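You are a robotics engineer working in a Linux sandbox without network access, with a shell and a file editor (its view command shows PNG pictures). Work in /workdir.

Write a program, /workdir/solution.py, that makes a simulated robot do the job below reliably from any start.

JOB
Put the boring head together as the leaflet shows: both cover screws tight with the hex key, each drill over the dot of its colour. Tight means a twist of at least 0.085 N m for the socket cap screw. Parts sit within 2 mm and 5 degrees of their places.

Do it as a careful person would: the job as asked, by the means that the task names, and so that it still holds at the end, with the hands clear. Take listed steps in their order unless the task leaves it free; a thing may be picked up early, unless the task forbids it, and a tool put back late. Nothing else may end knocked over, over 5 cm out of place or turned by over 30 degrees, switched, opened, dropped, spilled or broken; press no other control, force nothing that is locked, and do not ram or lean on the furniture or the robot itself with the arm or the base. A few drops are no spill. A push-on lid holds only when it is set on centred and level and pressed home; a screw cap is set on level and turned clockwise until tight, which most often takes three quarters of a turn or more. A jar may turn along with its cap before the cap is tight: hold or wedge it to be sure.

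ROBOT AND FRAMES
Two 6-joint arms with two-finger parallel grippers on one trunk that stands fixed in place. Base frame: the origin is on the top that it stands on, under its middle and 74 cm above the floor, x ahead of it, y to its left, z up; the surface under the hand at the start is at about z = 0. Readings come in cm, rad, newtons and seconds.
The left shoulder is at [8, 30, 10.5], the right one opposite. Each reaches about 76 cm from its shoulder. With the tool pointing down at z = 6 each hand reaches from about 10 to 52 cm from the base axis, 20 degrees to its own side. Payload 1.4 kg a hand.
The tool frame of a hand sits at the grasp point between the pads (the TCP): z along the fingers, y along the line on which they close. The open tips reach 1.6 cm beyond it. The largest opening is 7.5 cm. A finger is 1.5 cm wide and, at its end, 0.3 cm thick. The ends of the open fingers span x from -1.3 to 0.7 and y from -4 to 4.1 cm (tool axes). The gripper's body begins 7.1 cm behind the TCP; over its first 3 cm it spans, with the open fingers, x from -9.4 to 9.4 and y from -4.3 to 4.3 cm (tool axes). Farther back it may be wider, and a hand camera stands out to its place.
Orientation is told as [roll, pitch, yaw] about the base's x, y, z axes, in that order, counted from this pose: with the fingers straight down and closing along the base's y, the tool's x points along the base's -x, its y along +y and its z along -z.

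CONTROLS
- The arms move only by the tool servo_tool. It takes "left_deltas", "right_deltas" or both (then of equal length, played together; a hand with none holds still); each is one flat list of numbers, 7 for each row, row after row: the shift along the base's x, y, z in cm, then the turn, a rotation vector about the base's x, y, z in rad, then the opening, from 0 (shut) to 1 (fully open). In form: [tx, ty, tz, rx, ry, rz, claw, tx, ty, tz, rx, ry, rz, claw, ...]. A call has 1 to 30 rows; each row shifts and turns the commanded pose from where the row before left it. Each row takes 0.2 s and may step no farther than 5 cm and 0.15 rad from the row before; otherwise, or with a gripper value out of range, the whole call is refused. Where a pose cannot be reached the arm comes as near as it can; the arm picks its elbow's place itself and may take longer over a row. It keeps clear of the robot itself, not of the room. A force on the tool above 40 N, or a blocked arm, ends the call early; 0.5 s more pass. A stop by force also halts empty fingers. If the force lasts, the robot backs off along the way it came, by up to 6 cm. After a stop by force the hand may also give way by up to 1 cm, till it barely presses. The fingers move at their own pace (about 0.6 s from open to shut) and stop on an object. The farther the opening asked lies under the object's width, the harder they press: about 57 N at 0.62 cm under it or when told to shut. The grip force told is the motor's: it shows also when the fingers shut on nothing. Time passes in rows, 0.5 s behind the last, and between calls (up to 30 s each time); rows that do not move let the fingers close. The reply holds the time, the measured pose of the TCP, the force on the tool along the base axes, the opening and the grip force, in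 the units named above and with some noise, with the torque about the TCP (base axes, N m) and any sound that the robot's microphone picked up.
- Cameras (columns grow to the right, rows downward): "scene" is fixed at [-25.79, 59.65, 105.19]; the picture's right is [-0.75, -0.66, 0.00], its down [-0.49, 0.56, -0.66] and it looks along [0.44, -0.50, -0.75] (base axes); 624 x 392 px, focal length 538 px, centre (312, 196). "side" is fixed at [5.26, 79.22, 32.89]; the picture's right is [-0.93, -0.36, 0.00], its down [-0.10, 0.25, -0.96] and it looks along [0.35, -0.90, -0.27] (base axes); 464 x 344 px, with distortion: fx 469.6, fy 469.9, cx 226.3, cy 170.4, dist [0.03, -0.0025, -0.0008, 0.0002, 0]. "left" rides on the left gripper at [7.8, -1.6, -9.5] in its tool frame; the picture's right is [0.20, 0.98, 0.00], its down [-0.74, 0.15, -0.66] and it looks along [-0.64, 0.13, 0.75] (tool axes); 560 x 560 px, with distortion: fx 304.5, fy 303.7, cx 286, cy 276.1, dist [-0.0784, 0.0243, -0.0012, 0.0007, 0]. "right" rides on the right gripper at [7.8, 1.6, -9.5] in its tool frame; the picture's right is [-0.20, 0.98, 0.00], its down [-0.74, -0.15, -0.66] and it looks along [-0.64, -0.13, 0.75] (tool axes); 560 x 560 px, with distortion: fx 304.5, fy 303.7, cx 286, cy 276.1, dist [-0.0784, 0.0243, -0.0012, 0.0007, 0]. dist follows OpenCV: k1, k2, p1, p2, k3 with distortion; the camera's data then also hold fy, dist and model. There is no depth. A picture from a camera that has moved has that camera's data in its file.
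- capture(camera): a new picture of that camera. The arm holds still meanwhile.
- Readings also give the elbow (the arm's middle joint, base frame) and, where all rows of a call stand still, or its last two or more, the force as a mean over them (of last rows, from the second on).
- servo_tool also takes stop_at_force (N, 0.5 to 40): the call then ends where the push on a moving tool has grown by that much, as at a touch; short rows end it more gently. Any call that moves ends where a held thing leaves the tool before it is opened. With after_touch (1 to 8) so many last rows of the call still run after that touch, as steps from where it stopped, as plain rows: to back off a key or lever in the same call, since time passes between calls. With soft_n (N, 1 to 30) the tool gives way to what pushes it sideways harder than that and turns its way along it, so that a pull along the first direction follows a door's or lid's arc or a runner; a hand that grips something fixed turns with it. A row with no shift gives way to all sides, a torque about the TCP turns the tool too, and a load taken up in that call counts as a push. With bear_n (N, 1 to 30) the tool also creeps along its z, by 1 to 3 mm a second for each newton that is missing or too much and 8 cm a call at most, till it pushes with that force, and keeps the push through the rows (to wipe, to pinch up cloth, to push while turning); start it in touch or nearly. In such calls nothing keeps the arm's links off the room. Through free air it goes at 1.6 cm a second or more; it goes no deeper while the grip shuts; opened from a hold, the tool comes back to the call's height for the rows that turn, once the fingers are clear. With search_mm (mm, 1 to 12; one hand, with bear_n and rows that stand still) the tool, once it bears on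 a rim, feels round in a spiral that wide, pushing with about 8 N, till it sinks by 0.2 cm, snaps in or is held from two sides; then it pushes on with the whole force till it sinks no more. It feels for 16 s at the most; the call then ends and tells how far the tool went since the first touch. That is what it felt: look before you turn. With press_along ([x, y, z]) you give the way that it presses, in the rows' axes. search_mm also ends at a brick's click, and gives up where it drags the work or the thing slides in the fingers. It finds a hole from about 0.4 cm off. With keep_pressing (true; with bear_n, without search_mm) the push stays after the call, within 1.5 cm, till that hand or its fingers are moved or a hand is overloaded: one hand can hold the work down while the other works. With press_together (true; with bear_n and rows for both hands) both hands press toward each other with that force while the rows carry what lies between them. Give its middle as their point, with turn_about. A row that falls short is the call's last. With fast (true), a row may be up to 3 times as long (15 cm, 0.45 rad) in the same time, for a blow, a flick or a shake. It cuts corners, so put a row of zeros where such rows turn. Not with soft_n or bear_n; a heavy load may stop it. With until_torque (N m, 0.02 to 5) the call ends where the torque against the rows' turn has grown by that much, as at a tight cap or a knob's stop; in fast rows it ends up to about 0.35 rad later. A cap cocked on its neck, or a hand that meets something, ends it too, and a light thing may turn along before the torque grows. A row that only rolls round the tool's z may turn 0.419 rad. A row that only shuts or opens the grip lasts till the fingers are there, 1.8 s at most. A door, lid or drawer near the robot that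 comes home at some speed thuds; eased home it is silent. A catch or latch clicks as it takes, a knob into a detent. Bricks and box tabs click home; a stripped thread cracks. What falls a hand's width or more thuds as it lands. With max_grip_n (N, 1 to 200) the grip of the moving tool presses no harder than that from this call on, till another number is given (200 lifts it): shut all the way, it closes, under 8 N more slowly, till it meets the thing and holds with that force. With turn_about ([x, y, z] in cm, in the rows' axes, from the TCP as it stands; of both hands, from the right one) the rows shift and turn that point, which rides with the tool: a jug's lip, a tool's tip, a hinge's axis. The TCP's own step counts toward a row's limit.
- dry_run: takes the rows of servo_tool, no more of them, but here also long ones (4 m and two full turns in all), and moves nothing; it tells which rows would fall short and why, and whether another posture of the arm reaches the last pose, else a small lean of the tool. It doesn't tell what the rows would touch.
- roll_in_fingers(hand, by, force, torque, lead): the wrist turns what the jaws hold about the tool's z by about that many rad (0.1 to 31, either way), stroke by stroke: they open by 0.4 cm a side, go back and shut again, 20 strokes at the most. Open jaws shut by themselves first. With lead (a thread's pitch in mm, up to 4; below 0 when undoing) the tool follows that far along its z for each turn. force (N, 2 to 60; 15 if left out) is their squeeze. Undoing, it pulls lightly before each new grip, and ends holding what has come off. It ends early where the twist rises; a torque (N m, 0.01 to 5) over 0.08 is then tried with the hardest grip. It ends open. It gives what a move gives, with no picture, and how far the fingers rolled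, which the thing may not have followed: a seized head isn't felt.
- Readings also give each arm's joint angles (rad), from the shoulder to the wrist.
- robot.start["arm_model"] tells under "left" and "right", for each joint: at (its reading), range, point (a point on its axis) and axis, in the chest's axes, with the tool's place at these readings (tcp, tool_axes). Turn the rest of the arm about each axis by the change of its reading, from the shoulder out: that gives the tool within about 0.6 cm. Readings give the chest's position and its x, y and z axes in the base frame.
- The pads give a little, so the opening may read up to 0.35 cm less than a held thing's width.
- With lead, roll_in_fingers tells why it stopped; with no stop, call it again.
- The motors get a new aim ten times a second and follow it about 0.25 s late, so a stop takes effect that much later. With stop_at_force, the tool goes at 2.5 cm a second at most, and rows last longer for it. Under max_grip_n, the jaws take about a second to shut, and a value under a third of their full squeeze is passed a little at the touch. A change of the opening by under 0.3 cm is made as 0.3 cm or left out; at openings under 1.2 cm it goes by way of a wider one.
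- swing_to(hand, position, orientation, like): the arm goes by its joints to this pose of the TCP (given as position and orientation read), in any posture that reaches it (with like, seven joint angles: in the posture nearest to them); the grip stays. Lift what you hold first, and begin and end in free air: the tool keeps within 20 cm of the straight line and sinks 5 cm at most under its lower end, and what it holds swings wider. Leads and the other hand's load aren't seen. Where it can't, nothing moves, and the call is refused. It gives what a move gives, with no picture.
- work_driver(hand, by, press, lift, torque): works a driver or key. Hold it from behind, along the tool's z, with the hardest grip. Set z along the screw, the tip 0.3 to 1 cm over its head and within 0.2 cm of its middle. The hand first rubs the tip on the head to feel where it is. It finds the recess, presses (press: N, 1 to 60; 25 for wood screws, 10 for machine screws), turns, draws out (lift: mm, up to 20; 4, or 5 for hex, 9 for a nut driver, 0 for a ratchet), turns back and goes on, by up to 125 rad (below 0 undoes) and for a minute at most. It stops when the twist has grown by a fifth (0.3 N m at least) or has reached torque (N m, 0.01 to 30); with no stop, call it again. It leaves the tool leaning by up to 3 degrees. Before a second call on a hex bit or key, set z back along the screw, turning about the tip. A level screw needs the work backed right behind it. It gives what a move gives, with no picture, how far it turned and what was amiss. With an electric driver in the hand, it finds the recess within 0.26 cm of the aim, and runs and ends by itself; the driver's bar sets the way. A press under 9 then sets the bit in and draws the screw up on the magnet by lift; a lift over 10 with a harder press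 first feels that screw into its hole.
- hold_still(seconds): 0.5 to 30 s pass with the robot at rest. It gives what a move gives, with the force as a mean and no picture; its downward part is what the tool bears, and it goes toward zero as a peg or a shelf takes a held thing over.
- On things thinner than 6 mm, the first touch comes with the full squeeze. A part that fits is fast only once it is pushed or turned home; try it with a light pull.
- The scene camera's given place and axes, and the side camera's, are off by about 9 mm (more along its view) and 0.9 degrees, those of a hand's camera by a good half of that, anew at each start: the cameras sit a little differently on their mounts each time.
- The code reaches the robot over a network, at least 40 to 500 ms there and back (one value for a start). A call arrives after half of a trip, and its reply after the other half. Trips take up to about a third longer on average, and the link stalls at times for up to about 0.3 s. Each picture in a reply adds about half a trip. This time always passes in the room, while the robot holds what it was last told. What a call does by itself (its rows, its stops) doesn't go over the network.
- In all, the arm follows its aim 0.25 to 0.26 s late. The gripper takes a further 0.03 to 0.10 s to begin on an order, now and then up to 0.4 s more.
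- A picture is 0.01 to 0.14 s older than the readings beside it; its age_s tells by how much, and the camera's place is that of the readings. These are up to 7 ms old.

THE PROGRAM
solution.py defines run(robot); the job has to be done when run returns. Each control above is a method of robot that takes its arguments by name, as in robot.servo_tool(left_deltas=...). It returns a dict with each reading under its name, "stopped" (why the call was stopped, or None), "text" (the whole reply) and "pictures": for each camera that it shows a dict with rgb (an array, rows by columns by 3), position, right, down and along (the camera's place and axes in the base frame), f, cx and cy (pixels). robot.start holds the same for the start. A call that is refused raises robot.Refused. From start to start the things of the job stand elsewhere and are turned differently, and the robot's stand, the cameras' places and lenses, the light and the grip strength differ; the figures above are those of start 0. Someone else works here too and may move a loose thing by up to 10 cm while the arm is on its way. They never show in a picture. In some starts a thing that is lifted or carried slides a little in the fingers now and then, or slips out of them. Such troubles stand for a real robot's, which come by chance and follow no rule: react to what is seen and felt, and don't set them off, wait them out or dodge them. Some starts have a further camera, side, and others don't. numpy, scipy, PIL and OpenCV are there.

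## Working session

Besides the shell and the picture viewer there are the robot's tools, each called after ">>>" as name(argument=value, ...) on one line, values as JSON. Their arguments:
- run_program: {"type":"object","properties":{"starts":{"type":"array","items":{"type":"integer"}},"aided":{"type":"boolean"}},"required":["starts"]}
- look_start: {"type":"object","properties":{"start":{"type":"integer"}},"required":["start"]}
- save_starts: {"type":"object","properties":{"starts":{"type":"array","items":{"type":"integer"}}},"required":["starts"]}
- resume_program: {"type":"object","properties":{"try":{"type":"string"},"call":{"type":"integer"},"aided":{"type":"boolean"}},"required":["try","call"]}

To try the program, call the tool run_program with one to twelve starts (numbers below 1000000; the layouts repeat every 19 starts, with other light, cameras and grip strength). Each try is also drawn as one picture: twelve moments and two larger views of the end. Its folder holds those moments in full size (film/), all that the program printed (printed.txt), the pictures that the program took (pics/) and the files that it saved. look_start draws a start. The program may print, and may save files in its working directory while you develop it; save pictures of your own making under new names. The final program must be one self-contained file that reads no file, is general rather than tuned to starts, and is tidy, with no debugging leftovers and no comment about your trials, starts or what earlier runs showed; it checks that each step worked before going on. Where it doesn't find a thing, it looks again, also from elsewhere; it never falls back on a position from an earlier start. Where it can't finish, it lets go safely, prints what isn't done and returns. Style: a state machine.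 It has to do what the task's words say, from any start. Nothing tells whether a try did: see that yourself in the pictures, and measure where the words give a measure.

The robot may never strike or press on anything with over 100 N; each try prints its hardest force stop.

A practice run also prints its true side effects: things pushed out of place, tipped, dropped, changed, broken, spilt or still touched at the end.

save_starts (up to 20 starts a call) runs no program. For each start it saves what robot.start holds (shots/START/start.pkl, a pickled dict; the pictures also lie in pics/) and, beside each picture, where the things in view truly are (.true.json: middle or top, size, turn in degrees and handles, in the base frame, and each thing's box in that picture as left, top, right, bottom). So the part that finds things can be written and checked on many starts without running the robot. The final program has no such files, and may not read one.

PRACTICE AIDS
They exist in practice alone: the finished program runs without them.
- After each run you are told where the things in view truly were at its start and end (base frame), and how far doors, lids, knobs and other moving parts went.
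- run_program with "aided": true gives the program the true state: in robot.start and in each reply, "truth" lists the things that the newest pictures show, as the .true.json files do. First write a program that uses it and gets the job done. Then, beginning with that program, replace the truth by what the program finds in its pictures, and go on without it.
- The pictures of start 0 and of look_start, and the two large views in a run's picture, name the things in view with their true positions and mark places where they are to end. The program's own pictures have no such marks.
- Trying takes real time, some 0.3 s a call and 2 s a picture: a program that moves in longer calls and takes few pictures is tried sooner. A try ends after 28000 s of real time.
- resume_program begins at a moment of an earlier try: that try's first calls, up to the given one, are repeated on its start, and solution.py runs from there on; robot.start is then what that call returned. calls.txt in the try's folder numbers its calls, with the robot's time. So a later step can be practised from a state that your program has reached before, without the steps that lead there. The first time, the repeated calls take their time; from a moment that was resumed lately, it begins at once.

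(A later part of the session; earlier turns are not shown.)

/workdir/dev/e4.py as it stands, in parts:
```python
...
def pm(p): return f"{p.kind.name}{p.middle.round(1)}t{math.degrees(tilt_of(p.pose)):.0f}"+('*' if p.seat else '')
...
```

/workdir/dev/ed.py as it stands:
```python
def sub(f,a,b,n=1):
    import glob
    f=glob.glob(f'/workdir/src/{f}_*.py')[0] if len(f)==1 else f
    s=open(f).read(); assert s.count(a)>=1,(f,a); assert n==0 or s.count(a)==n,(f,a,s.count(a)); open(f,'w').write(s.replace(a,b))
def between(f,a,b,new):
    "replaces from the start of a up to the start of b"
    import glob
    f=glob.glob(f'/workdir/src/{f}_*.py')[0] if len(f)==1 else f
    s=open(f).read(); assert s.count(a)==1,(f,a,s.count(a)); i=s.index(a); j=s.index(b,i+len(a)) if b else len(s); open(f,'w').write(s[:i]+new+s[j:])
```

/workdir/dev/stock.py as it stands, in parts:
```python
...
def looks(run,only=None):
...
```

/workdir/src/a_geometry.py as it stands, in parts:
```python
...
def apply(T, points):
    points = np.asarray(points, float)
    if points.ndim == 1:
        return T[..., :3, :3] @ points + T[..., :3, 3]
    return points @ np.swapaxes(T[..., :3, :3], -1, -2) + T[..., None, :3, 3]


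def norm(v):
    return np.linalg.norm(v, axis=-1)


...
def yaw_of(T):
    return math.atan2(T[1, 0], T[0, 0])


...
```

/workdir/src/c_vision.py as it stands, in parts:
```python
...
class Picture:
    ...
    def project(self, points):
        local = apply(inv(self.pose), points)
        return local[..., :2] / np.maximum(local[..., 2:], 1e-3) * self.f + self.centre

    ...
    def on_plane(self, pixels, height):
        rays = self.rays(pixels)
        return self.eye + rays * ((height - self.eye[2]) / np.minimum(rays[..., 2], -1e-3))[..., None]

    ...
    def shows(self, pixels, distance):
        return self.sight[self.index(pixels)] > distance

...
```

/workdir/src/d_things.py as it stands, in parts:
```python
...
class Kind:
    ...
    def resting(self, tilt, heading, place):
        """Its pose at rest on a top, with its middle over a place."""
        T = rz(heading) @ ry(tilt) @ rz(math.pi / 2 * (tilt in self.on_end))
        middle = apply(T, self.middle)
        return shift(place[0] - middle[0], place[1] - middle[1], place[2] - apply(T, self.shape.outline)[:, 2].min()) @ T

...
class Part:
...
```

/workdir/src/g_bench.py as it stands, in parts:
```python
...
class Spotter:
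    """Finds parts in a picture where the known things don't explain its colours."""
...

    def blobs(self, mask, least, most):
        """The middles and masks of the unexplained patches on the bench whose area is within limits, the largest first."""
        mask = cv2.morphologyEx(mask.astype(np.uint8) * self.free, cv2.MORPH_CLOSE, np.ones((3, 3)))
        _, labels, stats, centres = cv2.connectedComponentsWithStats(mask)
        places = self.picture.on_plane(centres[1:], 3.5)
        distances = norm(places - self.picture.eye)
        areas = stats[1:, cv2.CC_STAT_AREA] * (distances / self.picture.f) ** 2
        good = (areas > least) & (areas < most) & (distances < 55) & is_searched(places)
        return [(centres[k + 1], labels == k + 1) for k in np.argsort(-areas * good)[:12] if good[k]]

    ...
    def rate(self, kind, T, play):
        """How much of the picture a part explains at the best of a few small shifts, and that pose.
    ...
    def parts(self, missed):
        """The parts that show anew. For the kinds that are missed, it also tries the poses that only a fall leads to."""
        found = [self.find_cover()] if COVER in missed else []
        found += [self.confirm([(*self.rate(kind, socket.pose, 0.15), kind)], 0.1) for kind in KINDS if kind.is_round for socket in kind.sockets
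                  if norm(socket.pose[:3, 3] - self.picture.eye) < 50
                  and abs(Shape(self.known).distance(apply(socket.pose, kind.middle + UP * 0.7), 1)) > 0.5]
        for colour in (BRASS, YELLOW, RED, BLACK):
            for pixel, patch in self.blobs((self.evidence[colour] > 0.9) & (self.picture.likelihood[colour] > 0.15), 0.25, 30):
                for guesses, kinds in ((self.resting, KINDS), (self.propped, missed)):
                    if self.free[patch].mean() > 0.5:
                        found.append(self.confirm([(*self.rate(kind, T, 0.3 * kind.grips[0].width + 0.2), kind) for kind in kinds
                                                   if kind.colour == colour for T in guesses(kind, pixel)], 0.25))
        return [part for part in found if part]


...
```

>>> run_program(starts=[82,83,84,85,86,87,88,89,93], aided=true)

```text
start 82: the program ran to its end; ended at 916 s after 471 calls; force stops 0; side effects: none; picture: runs/037_start82/film.png
truly, at the start (base frame, cm): geared spindle middle [49.0, 24.7, 3.5], turned -5.0 degrees; red dowel drill middle [39.5, -18.0, 4.1], turned -90.0 degrees; geared spindle middle [46.0, 36.0, 3.5], turned -159.0 degrees; black dowel drill middle [39.5, -22.4, 4.1], turned -90.0 degrees; geared spindle middle [49.1, 30.7, 3.5], turned 161.0 degrees; red dowel drill middle [34.5, -26.8, 4.1], turned -90.0 degrees; geared spindle middle [43.0, 43.4, 3.5], turned 9.0 degrees; black dowel drill middle [34.5, -18.0, 4.1], turned -90.0 degrees; geared spindle middle [31.9, 42.7, 3.5], turned -39.0 degrees; red dowel drill middle [39.5, -26.8, 4.1], turned -90.0 degrees; geared spindle middle [24.3, 18.8, 3.5], turned -117.0 degrees; black dowel drill middle [34.5, -22.4, 4.1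], turned -90.0 degrees; gear cover plate middle [48.3, 5.0, 2.2], turned -89.0 degrees; brass index pin middle [29.3, -25.4, 3.4], turned 166.0 degrees; socket cap screw middle [36.3, -15.1, 1.3], turned -163.0 degrees; socket cap screw middle [30.2, -6.6, 1.3], turned -178.0 degrees
truly, at the end (base frame, cm): geared spindle middle [49.0, 24.7, 3.5], turned -4.0 degrees; red dowel drill middle [39.5, -18.0, 4.1], turned -90.0 degrees; geared spindle middle [46.0, 36.0, 3.5], turned -159.0 degrees; black dowel drill middle [39.5, -22.4, 4.1], turned -90.0 degrees; geared spindle middle [49.1, 30.7, 3.5], turned 161.0 degrees; red dowel drill middle [34.5, -26.8, 4.1], turned -90.0 degrees; geared spindle middle [43.0, 43.4, 3.5], turned 9.0 degrees; black dowel drill middle [27.5, -10.4, 3.8], turned -95.0 degrees; geared spindle middle [31.9, 42.7, 3.5], turned -39.0 degrees; red dowel drill middle [39.5, -26.8, 4.1], turned -90.0 degrees; geared spindle middle [24.3, 18.8, 3.5], turned -117.0 degrees; black dowel drill middle [34.5, -22.4, 4.1], turned -90.0 degrees; gear cover plate middle [48.3, 5.0, 2.2], turned -89.0 degrees; brass index pin middle [29.3, -25.4, 3.4], turned 166.0 degrees; socket cap screw middle [37.1, -14.8, 1.3], turned -156.0 degrees; socket cap screw middle [26.2, -5.2, 1.3], turned 146.0 degrees
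Setback: the key slipped out of the right hand.
Setback: the key slipped out of the right hand.
Setback: the fingers don't get down to the key.
Setback: the key slipped out of the right hand.
Setback: chaos.
Setback: the key is not as it should be in the right hand.
Setback: the key is not as it should be in the right hand.
Setback: the key is not as it should be in the right hand.
Setback: the key slipped out of the right hand.
The boring head is put together.
real 1426s cpu 278s calls 471 pics 124 mem 552

start 83: the program ran to its end; ended at 1001 s after 586 calls; force stops 0; side effects: head key is still touched; picture: runs/037_start83/film.png
truly, at the start (base frame, cm): geared spindle middle [45.0, 14.3, 3.5], turned 54.0 degrees; red dowel drill middle [34.5, -28.0, 4.1], turned -90.0 degrees; geared spindle middle [46.0, 23.8, 3.5], turned -110.0 degrees; black dowel drill middle [34.5, -32.4, 4.1], turned -90.0 degrees; geared spindle middle [40.1, 23.1, 3.5], turned 15.0 degrees; red dowel drill middle [29.5, -36.8, 4.1], turned -90.0 degrees; geared spindle middle [17.6, 5.9, 3.5], turned 55.0 degrees; black dowel drill middle [29.5, -28.0, 4.1], turned -90.0 degrees; geared spindle middle [40.6, 32.5, 3.5], turned -174.0 degrees; red dowel drill middle [34.5, -36.8, 4.1], turned -90.0 degrees; geared spindle middle [17.7, -3.4, 3.5], turned -88.0 degrees; black dowel drill middle [29.5, -32.4, 4.1], turned -90.0 degrees; gear cover plate middle [43.3, -5.0, 2.2], turned -89.0 degrees; brass index pin middle [37.8, -34.7, 3.4], turned 130.0 degrees; socket cap screw middle [23.8, -31.9, 1.3], turned -127.0 degrees; socket cap screw middle [42.5, -26.4, 1.3], turned -51.0 degrees
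truly, at the end (base frame, cm): geared spindle middle [45.0, 14.4, 3.5], turned 54.0 degrees; red dowel drill middle [34.5, -28.0, 4.1], turned -90.0 degrees; geared spindle middle [46.0, 23.9, 3.5], turned -110.0 degrees; black dowel drill middle [34.5, -32.4, 4.1], turned -90.0 degrees; geared spindle middle [40.1, 23.2, 3.5], turned 15.0 degrees; red dowel drill middle [29.5, -36.8, 4.1], turned -90.0 degrees; geared spindle middle [17.6, 5.9, 3.5], turned 55.0 degrees; black dowel drill middle [29.5, -28.0, 4.1], turned -90.0 degrees; geared spindle middle [40.6, 32.6, 3.5], turned -174.0 degrees; red dowel drill middle [34.5, -36.8, 4.1], turned -90.0 degrees; geared spindle middle [18.7, -1.2, 2.2], turned -41.0 degrees; black dowel drill middle [29.5, -32.4, 4.1], turned -90.0 degrees; gear cover plate middle [43.3, -4.9, 2.2], turned -89.0 degrees; brass index pin middle [37.8, -34.7, 3.4], turned 130.0 degrees; socket cap screw middle [23.8, -31.8, 1.3], turned -127.0 degrees; socket cap screw middle [42.5, -26.4, 1.3], turned -51.0 degrees
Setback: chaos.
Setback: the key is not as it should be in the right hand.
Setback: the key is not as it should be in the right hand.
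Setback: the key is not as it should be in the right hand.
Setback: the key slipped out of the right hand.
Setback: the key slipped out of the right hand.
Setback: the left hand finds no clear way.
Setback: the left hand finds no clear way.
Setback: the left hand finds no clear way.
Setback: the left hand finds no clear way.
Setback: the key does not go in.
Setback: the key does not go in.
time limit
real 1672s cpu 164s calls 586 pics 113 mem 533

start 84: the program ran to its end; ended at 526 s after 348 calls; force stops 0; side effects: none; picture: runs/037_start84/film.png
truly, at the start (base frame, cm): geared spindle middle [39.5, 36.0, 3.7], turned -90.0 degrees; red dowel drill middle [39.5, -18.0, 4.1], turned -90.0 degrees; geared spindle middle [45.2, 31.2, 3.5], turned -63.0 degrees; black dowel drill middle [39.5, -22.4, 4.1], turned -90.0 degrees; geared spindle middle [46.4, 36.9, 3.5], turned 20.0 degrees; red dowel drill middle [34.5, -26.8, 4.1], turned -90.0 degrees; geared spindle middle [28.0, 29.5, 3.5], turned -150.0 degrees; black dowel drill middle [34.5, -18.0, 4.1], turned -90.0 degrees; geared spindle middle [29.1, 20.4, 3.5], turned -54.0 degrees; red dowel drill middle [39.5, -26.8, 4.1], turned -90.0 degrees; geared spindle middle [40.2, 42.6, 3.5], turned 171.0 degrees; black dowel drill middle [34.5, -22.4, 4.1], turned -90.0 degrees; gear cover plate middle [48.3, 5.0, 2.2], turned -89.0 degrees; brass index pin middle [29.4, 15.1, 3.4], turned -174.0 degrees; socket cap screw middle [23.5, 23.5, 1.3], turned -171.0 degrees; socket cap screw middle [30.0, 8.8, 1.3], turned -148.0 degrees
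truly, at the end (base frame, cm): geared spindle middle [39.5, 36.0, 3.7], turned -90.0 degrees; red dowel drill middle [39.5, -18.0, 4.1], turned -90.0 degrees; geared spindle middle [45.2, 31.2, 3.5], turned -63.0 degrees; black dowel drill middle [39.5, -22.4, 4.1], turned -90.0 degrees; geared spindle middle [46.4, 36.9, 3.5], turned 20.0 degrees; red dowel drill middle [34.5, -26.8, 4.1], turned -90.0 degrees; geared spindle middle [28.0, 29.5, 3.5], turned -149.0 degrees; black dowel drill middle [34.5, -18.0, 4.1], turned -90.0 degrees; geared spindle middle [29.1, 20.4, 3.5], turned -54.0 degrees; red dowel drill middle [39.5, -26.8, 4.1], turned -90.0 degrees; geared spindle middle [40.2, 42.6, 3.5], turned 171.0 degrees; black dowel drill middle [34.5, -22.4, 4.1], turned -90.0 degrees; gear cover plate middle [48.3, 5.0, 2.2], turned -89.0 degrees; brass index pin middle [27.8, 17.6, 1.6], turned -149.0 degrees; socket cap screw middle [23.5, 23.5, 1.3], turned -171.0 degrees; socket cap screw middle [29.9, 8.8, 1.3], turned -134.0 degrees
Setback: the key slipped out of the right hand.
Setback: the key slipped out of the right hand.
Setback: the key slipped out of the right hand.
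The boring head is put together.
real 877s cpu 139s calls 348 pics 81 mem 525

start 85: the program ran to its end; ended at 113 s after 71 calls; force stops 0; side effects: none; picture: runs/037_start85/film.png
truly, at the start (base frame, cm): geared spindle middle [44.8, 42.7, 3.5], turned -25.0 degrees; red dowel drill middle [39.5, -13.0, 4.1], turned -90.0 degrees; geared spindle middle [46.9, 34.4, 3.5], turned 137.0 degrees; black dowel drill middle [39.5, -17.4, 4.1], turned -90.0 degrees; geared spindle middle [49.7, 26.7, 3.5], turned 127.0 degrees; red dowel drill middle [34.5, -21.8, 4.1], turned -90.0 degrees; geared spindle middle [32.9, 41.0, 3.7], turned -90.0 degrees; black dowel drill middle [34.5, -13.0, 4.1], turned -90.0 degrees; geared spindle middle [23.8, 34.9, 3.5], turned 134.0 degrees; red dowel drill middle [39.5, -21.8, 4.1], turned -90.0 degrees; geared spindle middle [23.8, 17.8, 3.5], turned 103.0 degrees; black dowel drill middle [34.5, -17.4, 4.1], turned -90.0 degrees; gear cover plate middle [48.3, 10.0, 2.2], turned -89.0 degrees; brass index pin middle [23.9, -20.4, 3.4], turned -129.0 degrees; socket cap screw middle [28.0, 24.4, 1.3], turned -74.0 degrees; socket cap screw middle [30.5, 8.4, 1.3], turned 32.0 degrees
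truly, at the end (base frame, cm): geared spindle middle [44.8, 42.7, 3.5], turned -25.0 degrees; red dowel drill middle [39.5, -13.0, 4.1], turned -90.0 degrees; geared spindle middle [46.9, 34.4, 3.5], turned 137.0 degrees; black dowel drill middle [39.5, -17.4, 4.1], turned -90.0 degrees; geared spindle middle [49.7, 26.7, 3.5], turned 127.0 degrees; red dowel drill middle [34.5, -21.8, 4.1], turned -90.0 degrees; geared spindle middle [32.9, 41.0, 3.7], turned -90.0 degrees; black dowel drill middle [34.5, -13.0, 4.1], turned -90.0 degrees; geared spindle middle [23.8, 34.9, 3.5], turned 134.0 degrees; red dowel drill middle [39.5, -21.8, 4.1], turned -90.0 degrees; geared spindle middle [23.8, 17.8, 3.5], turned 103.0 degrees; black dowel drill middle [34.5, -17.4, 4.1], turned -90.0 degrees; gear cover plate middle [48.3, 10.0, 2.2], turned -89.0 degrees; brass index pin middle [23.9, -20.4, 3.4], turned -129.0 degrees; socket cap screw middle [28.0, 24.4, 1.3], turned -74.0 degrees; socket cap screw middle [30.5, 8.4, 1.3], turned 32.0 degrees
The boring head is put together.
real 153s cpu 15s calls 71 pics 20 mem 343

start 86: the program ran to its end; ended at 122 s after 69 calls; force stops 0; side effects: none; picture: runs/037_start86/film.png
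truly, at the start (base frame, cm): geared spindle middle [40.2, 32.4, 3.5], turned -174.0 degrees; red dowel drill middle [34.5, -13.0, 4.1], turned -90.0 degrees; geared spindle middle [46.7, 36.3, 3.5], turned -34.0 degrees; black dowel drill middle [34.5, -17.4, 4.1], turned -90.0 degrees; geared spindle middle [39.9, 41.2, 3.5], turned 179.0 degrees; red dowel drill middle [29.5, -21.8, 4.1], turned -90.0 degrees; geared spindle middle [21.3, 19.5, 3.5], turned 72.0 degrees; black dowel drill middle [29.5, -13.0, 4.1], turned -90.0 degrees; geared spindle middle [18.2, 5.0, 3.5], turned 99.0 degrees; red dowel drill middle [34.5, -21.8, 4.1], turned -90.0 degrees; geared spindle middle [34.9, 47.2, 3.5], turned -117.0 degrees; black dowel drill middle [29.5, -17.4, 4.1], turned -90.0 degrees; gear cover plate middle [43.3, 10.0, 2.2], turned -89.0 degrees; brass index pin middle [19.1, 30.4, 3.4], turned -75.0 degrees; socket cap screw middle [25.8, 43.8, 1.3], turned 114.0 degrees; socket cap screw middle [25.9, -2.7, 1.3], turned -131.0 degrees
truly, at the end (base frame, cm): geared spindle middle [40.2, 32.4, 3.5], turned -174.0 degrees; red dowel drill middle [34.5, -13.0, 4.1], turned -90.0 degrees; geared spindle middle [46.7, 36.3, 3.5], turned -34.0 degrees; black dowel drill middle [34.5, -17.4, 4.1], turned -90.0 degrees; geared spindle middle [39.9, 41.2, 3.5], turned 179.0 degrees; red dowel drill middle [29.5, -21.8, 4.1], turned -90.0 degrees; geared spindle middle [21.3, 19.5, 3.5], turned 72.0 degrees; black dowel drill middle [29.5, -13.0, 4.1], turned -90.0 degrees; geared spindle middle [18.2, 5.0, 3.5], turned 99.0 degrees; red dowel drill middle [34.5, -21.8, 4.1], turned -90.0 degrees; geared spindle middle [34.9, 47.2, 3.5], turned -117.0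 degrees; black dowel drill middle [29.5, -17.4, 4.1], turned -90.0 degrees; gear cover plate middle [43.3, 10.0, 2.2], turned -89.0 degrees; brass index pin middle [19.1, 30.4, 3.4], turned -75.0 degrees; socket cap screw middle [25.8, 43.8, 1.3], turned 114.0 degrees; socket cap screw middle [25.9, -2.7, 1.3], turned -131.0 degrees
The boring head is put together.
real 157s cpu 16s calls 69 pics 20 mem 347

start 87: the program ran to its end; ended at 524 s after 338 calls; force stops 0; side effects: none; picture: runs/037_start87/film.png
truly, at the start (base frame, cm): geared spindle middle [39.5, 36.0, 3.7], turned -90.0 degrees; red dowel drill middle [39.5, -18.0, 4.1], turned -90.0 degrees; geared spindle middle [48.4, 27.1, 3.5], turned -85.0 degrees; black dowel drill middle [39.5, -22.4, 4.1], turned -90.0 degrees; geared spindle middle [46.7, 32.5, 3.5], turned -165.0 degrees; red dowel drill middle [34.5, -26.8, 4.1], turned -90.0 degrees; geared spindle middle [23.9, 15.1, 3.5], turned 118.0 degrees; black dowel drill middle [34.5, -18.0, 4.1], turned -90.0 degrees; geared spindle middle [22.1, 22.0, 3.5], turned -178.0 degrees; red dowel drill middle [39.5, -26.8, 4.1], turned -90.0 degrees; geared spindle middle [30.1, 13.9, 3.5], turned 97.0 degrees; black dowel drill middle [34.5, -22.4, 4.1], turned -90.0 degrees; gear cover plate middle [48.3, 5.0, 2.2], turned -89.0 degrees; brass index pin middle [26.1, 24.2, 3.4], turned 95.0 degrees; socket cap screw middle [23.2, 31.3, 1.3], turned 155.0 degrees; yellow t-handle hex key middle [48.0, -22.0, 5.6], turned -90.0 degrees
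truly, at the end (base frame, cm): geared spindle middle [39.5, 36.0, 3.7], turned -90.0 degrees; red dowel drill middle [39.5, -18.0, 4.1], turned -90.0 degrees; geared spindle middle [48.4, 27.1, 3.5], turned -85.0 degrees; black dowel drill middle [39.5, -22.4, 4.1], turned -90.0 degrees; geared spindle middle [46.7, 32.5, 3.5], turned -165.0 degrees; red dowel drill middle [34.5, -26.8, 4.1], turned -90.0 degrees; geared spindle middle [23.9, 15.1, 3.5], turned 118.0 degrees; black dowel drill middle [34.5, -18.0, 4.1], turned -90.0 degrees; geared spindle middle [22.1, 22.0, 3.5], turned -178.0 degrees; red dowel drill middle [39.5, -26.8, 4.1], turned -90.0 degrees; geared spindle middle [30.1, 13.9, 3.5], turned 97.0 degrees; black dowel drill middle [34.5, -22.4, 4.1], turned -90.0 degrees; gear cover plate middle [48.3, 5.0, 2.2], turned -89.0 degrees; brass index pin middle [26.1, 24.2, 3.4], turned 95.0 degrees; socket cap screw middle [23.2, 31.3, 1.3], turned 155.0 degrees; socket cap screw middle [31.0, -6.0, 1.3], turned -141.0 degrees
Setback: the key slipped out of the right hand.
Setback: the key slipped out of the right hand.
Setback: the key slipped out of the right hand.
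Setback: the key is not as it was.
The boring head is put together.
real 815s cpu 126s calls 338 pics 82 mem 552

start 88: the program ran to its end; ended at 123 s after 70 calls; force stops 0; side effects: none; picture: runs/037_start88/film.png
truly, at the start (base frame, cm): geared spindle middle [49.2, 34.7, 3.5], turned 76.0 degrees; red dowel drill middle [39.5, -18.0, 4.1], turned -90.0 degrees; geared spindle middle [49.3, 23.9, 3.5], turned 173.0 degrees; black dowel drill middle [39.5, -22.4, 4.1], turned -90.0 degrees; geared spindle middle [39.5, 23.6, 3.7], turned -90.0 degrees; red dowel drill middle [34.5, -26.8, 4.1], turned -90.0 degrees; geared spindle middle [25.8, 31.3, 3.5], turned 40.0 degrees; black dowel drill middle [34.5, -18.0, 4.1], turned -90.0 degrees; geared spindle middle [23.8, 19.7, 3.5], turned -98.0 degrees; red dowel drill middle [39.5, -26.8, 4.1], turned -90.0 degrees; geared spindle middle [22.5, 7.4, 3.5], turned -11.0 degrees; black dowel drill middle [34.5, -22.4, 4.1], turned -90.0 degrees; gear cover plate middle [48.3, 5.0, 2.2], turned -89.0 degrees; brass index pin middle [44.2, -19.2, 3.4], turned -141.0 degrees; socket cap screw middle [31.2, 16.6, 1.3], turned 160.0 degrees; socket cap screw middle [28.2, 16.1, 1.3], turned -107.0 degrees
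truly, at the end (base frame, cm): geared spindle middle [49.2, 34.7, 3.5], turned 76.0 degrees; red dowel drill middle [39.5, -18.0, 4.1], turned -90.0 degrees; geared spindle middle [49.3, 23.9, 3.5], turned 173.0 degrees; black dowel drill middle [39.5, -22.4, 4.1], turned -90.0 degrees; geared spindle middle [39.5, 23.6, 3.7], turned -90.0 degrees; red dowel drill middle [34.5, -26.8, 4.1], turned -90.0 degrees; geared spindle middle [25.8, 31.3, 3.5], turned 40.0 degrees; black dowel drill middle [34.5, -18.0, 4.1], turned -90.0 degrees; geared spindle middle [23.8, 19.7, 3.5], turned -98.0 degrees; red dowel drill middle [39.5, -26.8, 4.1], turned -90.0 degrees; geared spindle middle [22.5, 7.4, 3.5], turned -11.0 degrees; black dowel drill middle [34.5, -22.4, 4.1], turned -90.0 degrees; gear cover plate middle [48.3, 5.0, 2.2], turned -89.0 degrees; brass index pin middle [44.2, -19.2, 3.4], turned -141.0 degrees; socket cap screw middle [31.2, 16.6, 1.3], turned 160.0 degrees; socket cap screw middle [28.2, 16.1, 1.3], turned -107.0 degrees
The boring head is put together.
real 147s cpu 17s calls 70 pics 20 mem 344

start 89: the program ran to its end; ended at 550 s after 346 calls; force stops 0; side effects: none; picture: runs/037_start89/film.png
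truly, at the start (base frame, cm): geared spindle middle [40.9, 40.4, 3.5], turned 28.0 degrees; red dowel drill middle [34.5, -13.0, 4.1], turned -90.0 degrees; geared spindle middle [40.4, 28.8, 3.5], turned -147.0 degrees; black dowel drill middle [34.5, -17.4, 4.1], turned -90.0 degrees; geared spindle middle [34.5, 28.6, 3.7], turned -90.0 degrees; red dowel drill middle [29.5, -21.8, 4.1], turned -90.0 degrees; geared spindle middle [20.2, 37.0, 3.5], turned 117.0 degrees; black dowel drill middle [29.5, -13.0, 4.1], turned -90.0 degrees; geared spindle middle [22.0, 26.6, 3.5], turned -168.0 degrees; red dowel drill middle [34.5, -21.8, 4.1], turned -90.0 degrees; geared spindle middle [37.2, 53.5, 1.3], turned 22.0 degrees; black dowel drill middle [29.5, -17.4, 4.1], turned -90.0 degrees; gear cover plate middle [43.3, 10.0, 2.2], turned -89.0 degrees; brass index pin middle [46.5, -14.4, 3.4], turned 127.0 degrees; socket cap screw middle [19.5, 19.0, 1.3], turned -82.0 degrees; socket cap screw middle [44.4, -10.5, 1.3], turned -37.0 degrees
truly, at the end (base frame, cm): geared spindle middle [40.9, 40.4, 3.5], turned 28.0 degrees; red dowel drill middle [34.5, -13.0, 4.1], turned -90.0 degrees; geared spindle middle [40.4, 28.8, 3.5], turned -147.0 degrees; black dowel drill middle [34.5, -17.4, 4.1], turned -90.0 degrees; geared spindle middle [34.5, 28.6, 3.7], turned -90.0 degrees; red dowel drill middle [29.5, -21.8, 4.1], turned -90.0 degrees; geared spindle middle [20.2, 37.0, 3.5], turned 117.0 degrees; black dowel drill middle [29.5, -13.0, 4.1], turned -90.0 degrees; geared spindle middle [22.0, 26.6, 3.5], turned -168.0 degrees; red dowel drill middle [34.5, -21.8, 4.1], turned -90.0 degrees; geared spindle middle [37.2, 53.5, 1.3], turned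 22.0 degrees; black dowel drill middle [29.5, -17.4, 4.1], turned -90.0 degrees; gear cover plate middle [43.3, 10.0, 2.2], turned -89.0 degrees; brass index pin middle [46.5, -14.4, 3.4], turned 127.0 degrees; socket cap screw middle [19.5, 19.0, 1.3], turned -82.0 degrees; socket cap screw middle [44.4, -10.5, 1.3], turned -37.0 degrees
Setback: the key slipped out of the right hand.
Not done: put the key back into its block.
real 718s cpu 77s calls 346 pics 105 mem 362

start 93: the program ran to its end; ended at 116 s after 71 calls; force stops 0; side effects: none; picture: runs/037_start93/film.png
truly, at the start (base frame, cm): geared spindle middle [39.5, 36.0, 3.7], turned -90.0 degrees; red dowel drill middle [39.5, -18.0, 4.1], turned -90.0 degrees; geared spindle middle [49.3, 32.6, 3.5], turned -28.0 degrees; black dowel drill middle [39.5, -22.4, 4.1], turned -90.0 degrees; geared spindle middle [51.3, 27.0, 3.5], turned 108.0 degrees; red dowel drill middle [34.5, -26.8, 4.1], turned -90.0 degrees; geared spindle middle [31.3, 43.4, 3.5], turned -62.0 degrees; black dowel drill middle [34.5, -18.0, 4.1], turned -90.0 degrees; geared spindle middle [41.2, 42.0, 3.5], turned -131.0 degrees; red dowel drill middle [39.5, -26.8, 4.1], turned -90.0 degrees; geared spindle middle [22.7, 29.8, 3.5], turned -105.0 degrees; black dowel drill middle [34.5, -22.4, 4.1], turned -90.0 degrees; gear cover plate middle [48.3, 5.0, 2.2], turned -89.0 degrees; brass index pin middle [21.9, -19.2, 3.4], turned 44.0 degrees; yellow t-handle hex key middle [48.0, -22.0, 5.6], turned -90.0 degrees; boring head housing middle [37.5, 3.5, 2.5], turned -90.0 degrees
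truly, at the end (base frame, cm): geared spindle middle [39.5, 36.0, 3.7], turned -90.0 degrees; red dowel drill middle [39.5, -18.0, 4.1], turned -90.0 degrees; geared spindle middle [49.3, 32.6, 3.5], turned -28.0 degrees; black dowel drill middle [39.5, -22.4, 4.1], turned -90.0 degrees; geared spindle middle [51.3, 27.0, 3.5], turned 108.0 degrees; red dowel drill middle [34.5, -26.8, 4.1], turned -90.0 degrees; geared spindle middle [31.3, 43.4, 3.5], turned -62.0 degrees; black dowel drill middle [34.5, -18.0, 4.1], turned -90.0 degrees; geared spindle middle [41.2, 42.0, 3.5], turned -131.0 degrees; red dowel drill middle [39.5, -26.8, 4.1], turned -90.0 degrees; geared spindle middle [22.7, 29.8, 3.5], turned -105.0 degrees; black dowel drill middle [34.5, -22.4, 4.1], turned -90.0 degrees; gear cover plate middle [48.3, 5.0, 2.2], turned -89.0 degrees; brass index pin middle [21.9, -19.2, 3.4], turned 44.0 degrees; socket cap screw middle [27.4, 24.0, 1.3], turned -163.0 degrees
The boring head is put together.
real 154s cpu 18s calls 71 pics 20 mem 342
```

```bash
cd /workdir/dev; for r in 85 86 88 93; do echo == $r; grep -o "[+-]key[^)]*)\|HOME.*" ../runs/037_start$r/log.txt; grep -c . ../runs/037_start$r/log.txt; done; tail -8 ../runs/037_start85/log.txt | cut -c1-200
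cat > /tmp/a.py <<'E'
from stock import *
for run in sys.argv[1:]:
    for p,d in looks(run,range(0,21)):
        if not p.trusted: continue
        sp=Spotter(p,d['H'],d['fixtures'],[s for o in d['parts'] if o.kind is not KEY for s in o.solids])
        c=p.project(np.array([10.5,-27,9.2]))
        if not p.shows(c,FAR/2): continue
        print(run,d['npic'],'dist',norm(p.eye-(10.5,-27,9)).round(),c.round())
        for pixel,patch in sp.blobs((sp.evidence[YELLOW] > 0.9) & (p.likelihood[YELLOW] > 0.15), 0.25, 30):
            if norm(pixel-c)>40: continue
            rated=sorted([sp.rate(KEY,T,0.6) for T in sp.resting(KEY,pixel)],key=lambda r:-r[0])
            print('  ',pixel.round(),patch.sum(),len(rated))
            for s,T in rated[:3]:
                if s<=0: break
                f=sp.fit(KEY,T,0.25)
                print('     ',f'{s:.0f}',pm(Part(KEY,T)),'->',pm(Part(KEY,f.pose)),f's{f.support:.2f} n{f.count} st{f.strain:.1f}')
E
PYTHONPATH=$PYTHONPATH:. python /tmp/a.py 037_start85 037_start86 037_start88 037_start93
```

```text
== 85
HOME 0 []
28
== 86
HOME 0 []
31
== 88
HOME 0 []
29
== 93
HOME 0 []
32
#50 p14 78s SEARCH
#53 p15 82s SEARCH
#57 p16 90s SEARCH
#60 p17 94s SEARCH
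#64 p18 104s SEARCH
#67 p19 106s SEARCH
#70 p20 110s HOME 0 []
#70 p20 110s FINISH
037_start85 6 dist 44.0 [280. 384.]
037_start85 12 dist 21.0 [331. 284.]
037_start85 17 dist 24.0 [125. 353.]
037_start86 3 dist 50.0 [ 75. 342.]
037_start86 5 dist 42.0 [114. 305.]
037_start86 8 dist 24.0 [459. 314.]
   [485. 304.] 1821 384
      1888 key[ 23.6 -25.7   2.1]t109 -> key[ 23.6 -24.7   1. ]t97 s0.19 n155 st0.5
      1850 key[ 23.7 -25.8   0.8]t89 -> key[ 23.6 -24.9   0.3]t86 s0.23 n168 st1.4
      1791 key[ 24.1 -26.1   0.8]t89 -> key[ 24.1 -26.4   0.8]t90 s0.18 n117 st2.2
037_start86 9 dist 31.0 [ 68. 356.]
037_start86 10 dist 21.0 [138. 250.]
037_start86 15 dist 33.0 [448. 265.]
037_start86 16 dist 21.0 [132. 257.]
037_start88 10 dist 27.0 [ 57. 378.]
037_start88 14 dist 25.0 [592. 251.]
037_start88 15 dist 20.0 [249. 272.]
037_start88 20 dist 34.0 [534. 201.]
037_start93 4 dist 34.0 [521. 224.]
037_start93 9 dist 20.0 [246. 276.]
037_start93 13 dist 27.0 [476. 164.]
037_start93 14 dist 27.0 [ 33. 384.]
037_start93 15 dist 20.0 [246. 279.]
037_start93 16 dist 26.0 [ 31. 286.]
```

```bash
cd /workdir/dev; cat > /tmp/a.py <<'E'
from stock import *
ims=[];ms=[]
for run,ps in (('037_start85',(12,)),('037_start86',(10,)),('037_start88',(15,)),('037_start93',(9,))):
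    for p,d in looks(run,ps):
        sp=Spotter(p,d['H'],d['fixtures'],[s for o in d['parts'] if o.kind is not KEY for s in o.solids])
        m=((sp.evidence[YELLOW] > 0.9) & (p.likelihood[YELLOW] > 0.15))
        ims.append(cv2.resize(p.rgb.astype(np.uint8)[:,:,::-1],(380,380),interpolation=cv2.INTER_AREA))
        ms.append(cv2.resize(np.dstack([sp.free*120,m*255,m*sp.free*255]).astype(np.uint8),(380,380),interpolation=cv2.INTER_AREA))
cv2.imwrite('../v/m.png',np.vstack([np.hstack(ims),np.hstack(ms)]))
E
PYTHONPATH=$PYTHONPATH:. python /tmp/a.py; cat ../runs/037_start85/log.txt | cut -c1-250 | grep stock
```

```text
#5 p1 8s   stock  +red drill[ -3.  -31.8   4. ]t0(err [-0.01  0.05 -0.06] true t0) +red drill[  2. -23.   4.]t0(err [-0.01  0.03 -0.06] true t0) +red drill[  2.  -31.8   4. ]t0(err [-0.01  0.05 -0.06] true t0) +black drill[ -3. -23.   4.]t0(err [-0.0
#9 p2 16s   stock  +spindle[-4.6 31.   3.7]t0(err [-0.01  0.01 -0.02] true t0) +spindle[-13.7  24.9   3.5]t0(err [-0.02  0.02 -0.01] true t0) +spindle[12.1 16.7  3.5]t0(err [-0.06  0.01 -0.02] true t0) +spindle[ 9.4 24.4  3.5]t0(err [-0.02  0.   -0.0
#19 p5 30s   stock  +black drill[ -3.  -27.4   4. ]t1(err [ 0.01 -0.   -0.05] true t0) +black drill[  2.  -27.4   4. ]t0(err [-0.   -0.01 -0.05] true t0) +index pin[-13.6 -30.4   3.4]t1(err [-0.01  0.03 -0.05] true t0)
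#32 p9 50s   stock  +spindle[-13.7   7.8   3.5]t1(err [ 0.01  0.02 -0.01] true t0)
```

View /workdir/v/m.png

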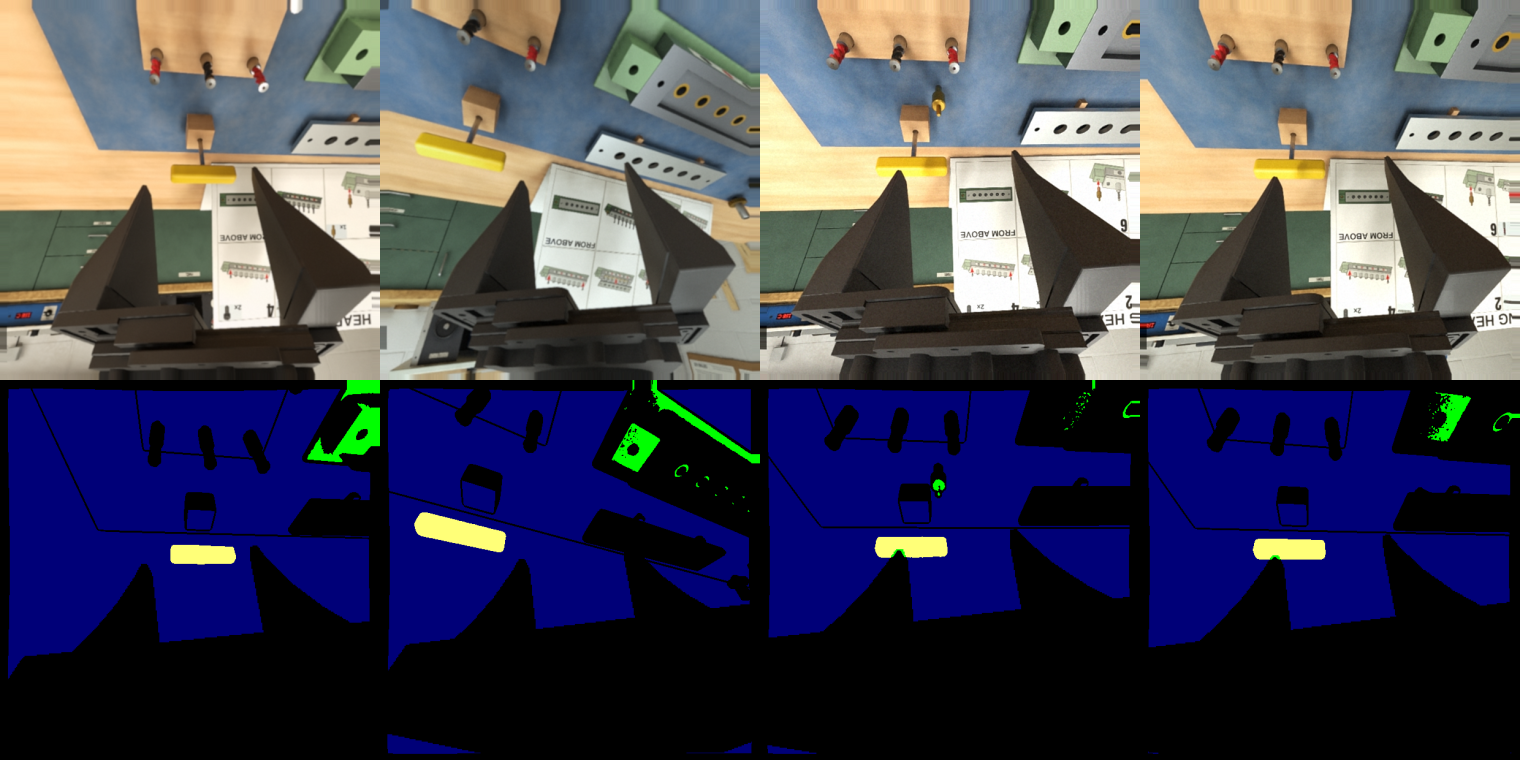

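```bash
cd /workdir/dev; cat > /tmp/e.py <<'E'
from ed import *
sub('g','def blobs(self, mask, least, most):','def blobs(self, mask, least, most, height=3.5):')
sub('g','places = self.picture.on_plane(centres[1:], 3.5)','places = self.picture.on_plane(centres[1:], height)')
sub('g','''        for colour in (BRASS, YELLOW, RED, BLACK):
            for pixel, patch in self.blobs((self.evidence[colour] > 0.9) & (self.picture.likelihood[colour] > 0.15), 0.25, 30):''','''        for colour, *limits in ((BRASS, 0.25, 30), (YELLOW, 1.5, 45, 7.0), (RED, 0.25, 30), (BLACK, 0.25, 30)):
            for pixel, patch in self.blobs((self.evidence[colour] > 0.9) & (self.picture.likelihood[colour] > 0.15), *limits):''')
E
PYTHONPATH=$PYTHONPATH:. python /tmp/e.py; cat > keysurvey.py <<'E'
from stock import *
for run in sys.argv[1:]:
    out=[]
    for p,d in looks(run,range(0,21)):
        if not p.trusted or d['held']: continue
        sp=Spotter(p,d['H'],d['fixtures'],[s for o in d['parts'] if o.kind is not KEY for s in o.solids])
        c=p.project(apply(KEY.sockets[0].pose,np.array([(0,-3,8.1),(0,3,8.1),(0,0,4)])))
        if not p.shows(c,FAR/2).all(): continue
        t=time.time(); F=[q for q in sp.parts([]) if q.kind is KEY]
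        out.append(f"p{d['npic']} d{norm(p.eye-(10.5,-27,9)):.0f} {time.time()-t:.0f}s "+(' '.join(f"{pm(q)}y{math.degrees(yaw_of(q.pose)):.0f}" for q in F) or '-'))
    print(run,' | '.join(out),flush=True)
E
python keysurvey.py 037_start85 037_start86 037_start88 037_start93 036_start92 > /tmp/k1.txt & python keysurvey.py 033_start82 033_start83 033_start84 033_start87 033_start94 033_start97 033_start89 > /tmp/k2.txt; wait; cat /tmp/k1.txt /tmp/k2.txt | sed 's/  */ /g'
```

```text
037_start85 p6 d44 1s key[ 10.5 -27. 5.6]t0y-0 | p12 d21 1s key[ 10.5 -27. 5.6]t0y-1 | p17 d24 1s key[ 10.5 -27. 5.6]t0y1
037_start86 p3 d50 0s - | p5 d42 2s key[ 10.5 -27. 5.6]t1y1 | p9 d31 1s key[ 10.5 -27. 5.6]t0y0 | p10 d21 1s key[ 10.5 -27. 5.6]t0y0 | p16 d21 1s key[ 10.5 -27. 5.6]t0y0
037_start88 p10 d27 1s - | p15 d20 2s key[ 10.5 -27. 5.6]t0y1 | p20 d34 1s key[ 10.5 -27. 5.6]t0y-0
037_start93 p4 d34 1s key[ 10.5 -27. 5.6]t0y-0 | p9 d20 1s key[ 10.5 -27. 5.6]t0y1 | p13 d27 1s key[ 10.5 -27. 5.6]t0y-0 | p15 d20 1s key[ 10.5 -27. 5.6]t0y0
036_start92 p7 d19 1s key[ 10.5 -27. 5.6]t0y-0 | p10 d27 1s key[ 10.5 -27. 5.6]t0y0 | p16 d20 1s key[ 10.5 -27. 5.6]t0y0 | p17 d24 1s key[ 10.5 -27. 5.6]t0y1
033_start82 p5 d36 1s key[ 10.5 -27. 5.6]t0y0 | p11 d21 1s key[ 10.5 -27. 5.6]t0y0
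033_start83 p3 d31 1s key[ 10.5 -27. 5.6]t0y0 | p4 d28 1s key[ 10.5 -27. 5.6]t0y0 | p7 d32 1s key[ 10.5 -27. 5.6]t0y1
033_start84 p5 d21 1s key[ 10.5 -27. 5.6]t0y0 | p7 d40 1s key[ 10.5 -27. 5.6]t0y0
033_start87 p5 d40 1s key[ 10.6 -27. 5.6]t1y2 | p7 d27 1s key[ 10.5 -27. 5.6]t0y-0
033_start94 p1 d54 1s - | p5 d48 1s - | p6 d26 1s key[ 10.5 -27. 5.6]t0y0 | p10 d25 1s key[ 10.5 -27. 5.6]t0y0
033_start97 p7 d21 1s key[ 10.5 -27. 5.6]t0y0 | p19 d29 1s key[ 10.5 -27. 5.6]t0y-1
033_start89 p1 d38 2s key[ 10.5 -27. 5.6]t0y-0 | p4 d26 1s key[ 10.5 -27. 5.6]t0y1 | p9 d25 1s key[ 10.5 -27. 5.6]t0y0 | p10 d20 1s key[ 10.5 -27. 5.6]t0y0
```

```bash
cd /workdir/dev; f(){ grep -v "touch \[\|   key key\|no kit fit" ../runs/037_start$1/log.txt | sed 's/  */ /g; s/\[ /[/g; s/put the key back into its block//' | awk '/CHAOS/{on=1} on' | cut -c1-${3:-190} | head -$2; }; f 83 90
```

```text
#39 p10 83s CHAOS [1.51 -8.45 5.73] t0.2 h74
#41 p10 86s RECOVER
#43 p11 87s PLAN  | held key r g8.2 lean-11 c0.3 @[10.50 -27.00 1.10] t0.0 h0
#45 p12 94s held False firm s0.23 n159 slid s0.21 [0. 0. 0.] [0. -0. -0.] [10.55 -26.56 6.90] t0.1 h15 (no truth)
#45 p12 94s TROUBLE bring the key is not as it should be in the right hand
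#45 p12 94s RECOVER
#47 p13 96s PLAN  | held key r g8.2 lean-11 c0.0 @[-10.00 1.00 1.20] t0.0 h0
#49 p14 103s held False firm s0.21 n151 slid s0.23 [0. 0. 0.] [0. -0. -0.] [-9.86 0.71 7.00] t0.4 h112 (no truth)
#49 p14 103s TROUBLE bring the key is not as it should be in the right hand
#49 p14 103s RECOVER
#51 p15 106s stock +black drill[7.8 10.1 1.4]t92(FALSE?)
#51 p15 106s PLAN  | held key r g8.2 lean-11 c0.1 @[-10.00 1.00 1.20] t0.0 h0
#53 p16 109s held False firm s0.19 n153 slid s0.21 [0. 0. 0.] [0. -0. -0.] [-9.92 0.89 6.97] t0.2 h-143 (no truth)
#53 p16 109s TROUBLE bring the key is not as it should be in the right hand
#53 p16 109s RECOVER
#55 p17 111s DUMP
#70 p18 133s stock +key[-10.5 -16. 2.9]t66(no truth)
#70 p18 133s PLAN  | key[-10.5 -16. 2.9]t66 r g8.1 lean-37 c7.2 @[10.50 -27.00 1.10] t0.0 h0
#70 p18 133s TAKE
#82 p21 154s held True firm s0.78 n264 slid s0.79 [-0.02 -0.01 -0.04] [-0.1 0.1 -0.1] [-14.51 -15.97 6.52] t56.1 h-4 (no truth)
#84 p22 160s held True firm s0.79 n264 slid s0.79 [-0. 0.01 -0.01] [0.1 0.2 -0. ] [10.40 -26.71 7.04] t3.7 h-162 (no truth)
#87 p23 163s held True firm s0.79 n265 slid s0.79 [0. 0. -0.01] [0. -0. 0.] [10.41 -26.98 6.06] t2.0 h-172 (no truth)
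#96 p24 175s held True firm s0.79 n256 slid s0.79 [-0.01 -0. -0.01] [0. -0.2 -0. ] [9.49 -27.14 3.73] t0.9 h101 (no truth)
#96 p24 175s ranged [0. 0.08 0.1 ] [-0.6 0.2 0.1] s0.78 (no truth)
#106 p24 189s RELEASE
#109 p25 192s HOME 1 []
#109 p25 192s PLAN  | key[10.5 -27. 5.6]t0 r g8.2 lean-11 c0.9 @[10.49 -26.99 1.07] t0.1 h-68
#109 p25 192s TAKE
#119 p28 205s held True firm s0.81 n164 slid s0.82 [0.03 -0.01 0.03] [0.2 -0.2 -0.2] [10.55 -27.03 6.53] t0.5 h30 (no truth)
#120 p28 209s CHAOS [-9.60 -7.45 5.56] t0.1 h37
#122 p28 212s RECOVER
#125 p29 214s stock +key[-10.6 -7.5 2.5]t102(no truth)
#125 p29 214s PLAN  | key[-10.6 -7.5 2.5]t102 r g3.4 lean105 c5.9 @[-7.47 -16.40 1.62] t89.4 h180 > r g8.1 lean-22 c6.7 @[-10.07 22.50 1.13] t65.9 h-135 > l g8.1 lean-52 c4.0 @[-10.00 5.50 1
#125 p29 214s TAKE
#137 p32 244s held True firm s0.83 n251 slid s0.83 [-0.01 -0.01 -0.01] [0.1 0.3 -0.1] [-13.98 -4.54 9.43] t103.8 h-39 (no truth)
#139 p33 251s held True firm s0.83 n256 slid s0.83 [-0. -0.01 0.01] [-0. -0.1 0.1] [-7.15 -16.43 7.38] t90.0 h-180 (no truth)
#142 p34 254s held True firm s0.83 n256 slid s0.83 [0. -0. -0.] [-0.1 0. -0. ] [-7.66 -16.49 3.79] t88.9 h180 (no truth)
#143 p34 258s RELEASE
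#146 p35 261s PLAN  | key[-12.1 -16.4 1.6]t90 r g8.1 lean-22 c6.8 @[-10.07 22.50 1.13] t65.9 h-135 > l g8.1 lean-52 c4.0 @[-10.00 5.50 1.20] t0.0 h0 > r g8.2 lean-11 c0.4 @[10.50 -27.00 1.10
#146 p35 261s TAKE
#157 p38 286s held True firm s0.82 n322 slid s0.82 [0.01 0.02 0.01] [-0.3 -0.1 0.7] [-7.48 -16.34 7.23] t90.5 h179 (no truth)
#159 p39 292s held True firm s0.82 n316 slid s0.82 [-0.01 0.01 -0. ] [-0. -0. -0.] [-10.13 22.31 7.02] t66.3 h-135 (no truth)
#161 p40 294s held True firm s0.80 n314 slid s0.80 [-0. -0. 0.01] [0. -0.1 -0. ] [-10.07 22.47 3.40] t65.6 h-135 (no truth)
#162 p40 297s RELEASE
#165 p41 301s PLAN  | key[-13. 19.9 3. ]t64 l g8.1 lean-52 c4.0 @[-10.00 5.50 1.20] t0.0 h0 > r g8.2 lean-11 c0.4 @[10.50 -27.00 1.10] t0.0 h0
#165 p41 301s TAKE
#177 p44 332s held True firm s0.80 n251 slid s0.80 [-0.01 0.02 -0.01] [0.5 0.1 0.1] [-9.82 22.53 6.63] t65.1 h-135 (err [0. -0.06 -0.08] true t0)
#179 p45 339s held True firm s0.77 n229 slid s0.77 [0.01 -0.01 -0. ] [-0. -0.1 0. ] [-10.26 6.38 6.44] t2.0 h-83 (no truth)
#182 p46 342s held True firm s0.78 n234 slid s0.78 [0. 0. -0.] [-0. -0. 0.] [-10.09 5.42 4.28] t0.1 h116 (err [0.1 -0.07 -0.02] true t0)
#190 p47 353s held True firm s0.78 n239 slid s0.78 [0. -0. -0.] [0. 0.1 0. ] [-8.99 5.28 2.17] t1.5 h113 (err [0.06 -0.11 0.07] true t0)
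#190 p47 353s ranged [-0. 0.01 -0. ] [0.1 0. -0. ] s0.78 (err [0.07 -0.12 0.06] true t0)
#196 p47 362s RELEASE
#199 p48 365s PLAN  | key[-9.6 4.9 5.6]t11 r g8.2 lean-11 c0.8 @[10.50 -27.00 1.10] t0.0 h0
#199 p48 365s TAKE
#204 p49 381s stock +spindle[-13.7 3.7 2.4]t103(err [0.11 -0.07 0.17] true t104) -spindle[-14.8 1.6 3.5]t1
#212 p51 392s held True firm s0.79 n156 slid s0.79 [0.03 -0.01 0.02] [-0.4 -0.5 -0. ] [-9.97 5.76 6.79] t10.4 h-55 (no truth)
#215 p52 402s held True firm s0.81 n154 slid s0.83 [0. -0.01 0.01] [-0.1 -0.1 -0.1] [10.51 -26.84 7.07] t0.3 h-62 (no truth)
#217 p53 404s held True firm s0.82 n153 slid s0.82 [0. -0. 0.] [-0. 0.1 0.1] [10.35 -26.99 6.02] t0.5 h4 (no truth)
#226 p54 415s held True firm s0.80 n145 slid s0.80 [0. -0. 0.] [-0. 0. 0.1] [9.60 -26.78 3.71] t0.6 h177 (no truth)
#226 p54 415s ranged [0.01 0.11 0.12] [-0.2 0.1 -0.4] s0.79 (no truth)
#235 p54 428s RELEASE
#238 p55 432s HOME 2 []
#238 p55 432s PLAN  | key[10.5 -27. 5.6]t0 r g8.2 lean-11 c0.7 @[10.48 -26.98 1.07] t0.5 h-56
#238 p55 432s TAKE
#248 p58 444s held True firm s0.82 n152 slid s0.83 [-0.07 0. -0.05] [-0.3 0.1 0.1] [10.66 -27.08 6.50] t0.1 h104 (no truth)
#250 p58 454s CHAOS [-1.85 -2.16 6.36] t0.2 h59
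#252 p58 457s RECOVER
#255 p59 460s stock -black drill[7.9 9.7 1.4]t92
#255 p59 460s SEARCH
#258 p60 467s stock +key[5.6 -10. 5.3]t179(no truth)
#258 p60 467s PLAN  | key[5.6 -10. 5.3]t179 l g3.4 lean120 c7.1 @[-17.47 20.60 1.62] t89.4 h0 > l g8.1 lean-90 c7.0 @[-12.97 23.71 1.13] t65.9 h-90 > r g8.1 lean23 c4.9 @[10.50 -27.00 1.10] 
#258 p60 467s TAKE
#271 p63 507s held True firm s0.50 n276 slid s0.50 [-0.02 -0.02 -0.03] [-0.6 0.7 -0. ] [5.61 -10.03 15.62] t178.9 h147 (no truth)
#271 p63 507s TROUBLE bring the left hand finds no clear way
#271 p63 507s RECOVER
#273 p64 510s PLAN  | held key l g3.4 lean119 c5.3 @[-17.47 20.60 1.62] t89.4 h0 > l g8.1 lean-90 c7.0 @[-12.97 23.71 1.13] t65.9 h-90 > r g8.1 lean23 c4.9 @[10.50 -27.00 1.10] t0.0 h0
#273 p64 510s TROUBLE bring the left hand finds no clear way
#273 p64 510s RECOVER
#275 p65 525s PLAN  | held key l g3.4 lean119 c4.8 @[-12.97 19.60 9.90] t180.0 h0
#275 p65 525s TROUBLE bring the left hand finds no clear way
#275 p65 525s RECOVER
#277 p66 529s PLAN  | held key l g3.4 lean119 c4.7 @[-12.97 19.60 9.90] t180.0 h180
#277 p66 529s TROUBLE bring the left hand finds no clear way
#277 p66 529s RECOVER
#279 p67 533s DUMP
#292 p68 551s stock +key[-19.7 19.4 4.4]t179(no truth)
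#292 p68 551s PLAN  | key[-19.7 19.4 4.4]t179 l g3.4 lean-128 c7.9 @[-17.47 19.60 1.62] t89.4 h0 > l g8.1 lean-90 c7.3 @[-12.97 23.71 1.13] t65.9 h-90 > r g8.1 lean38 c5.4 @[10.50 -27.00 1.1
#292 p68 551s TAKE
#303 p71 585s held True firm s0.78 n182 slid s0.78 [-0.02 0.01 -0.02] [-0.1 0.8 0.1] [-19.81 19.28 14.46] t179.9 h167 (no truth)
#306 p72 595s held True firm s0.81 n177 slid s0.81 [0. 0.01 0.01] [0.2 -0.3 -0.1] [-17.53 19.91 7.46] t89.6 h-0 (no truth)
```

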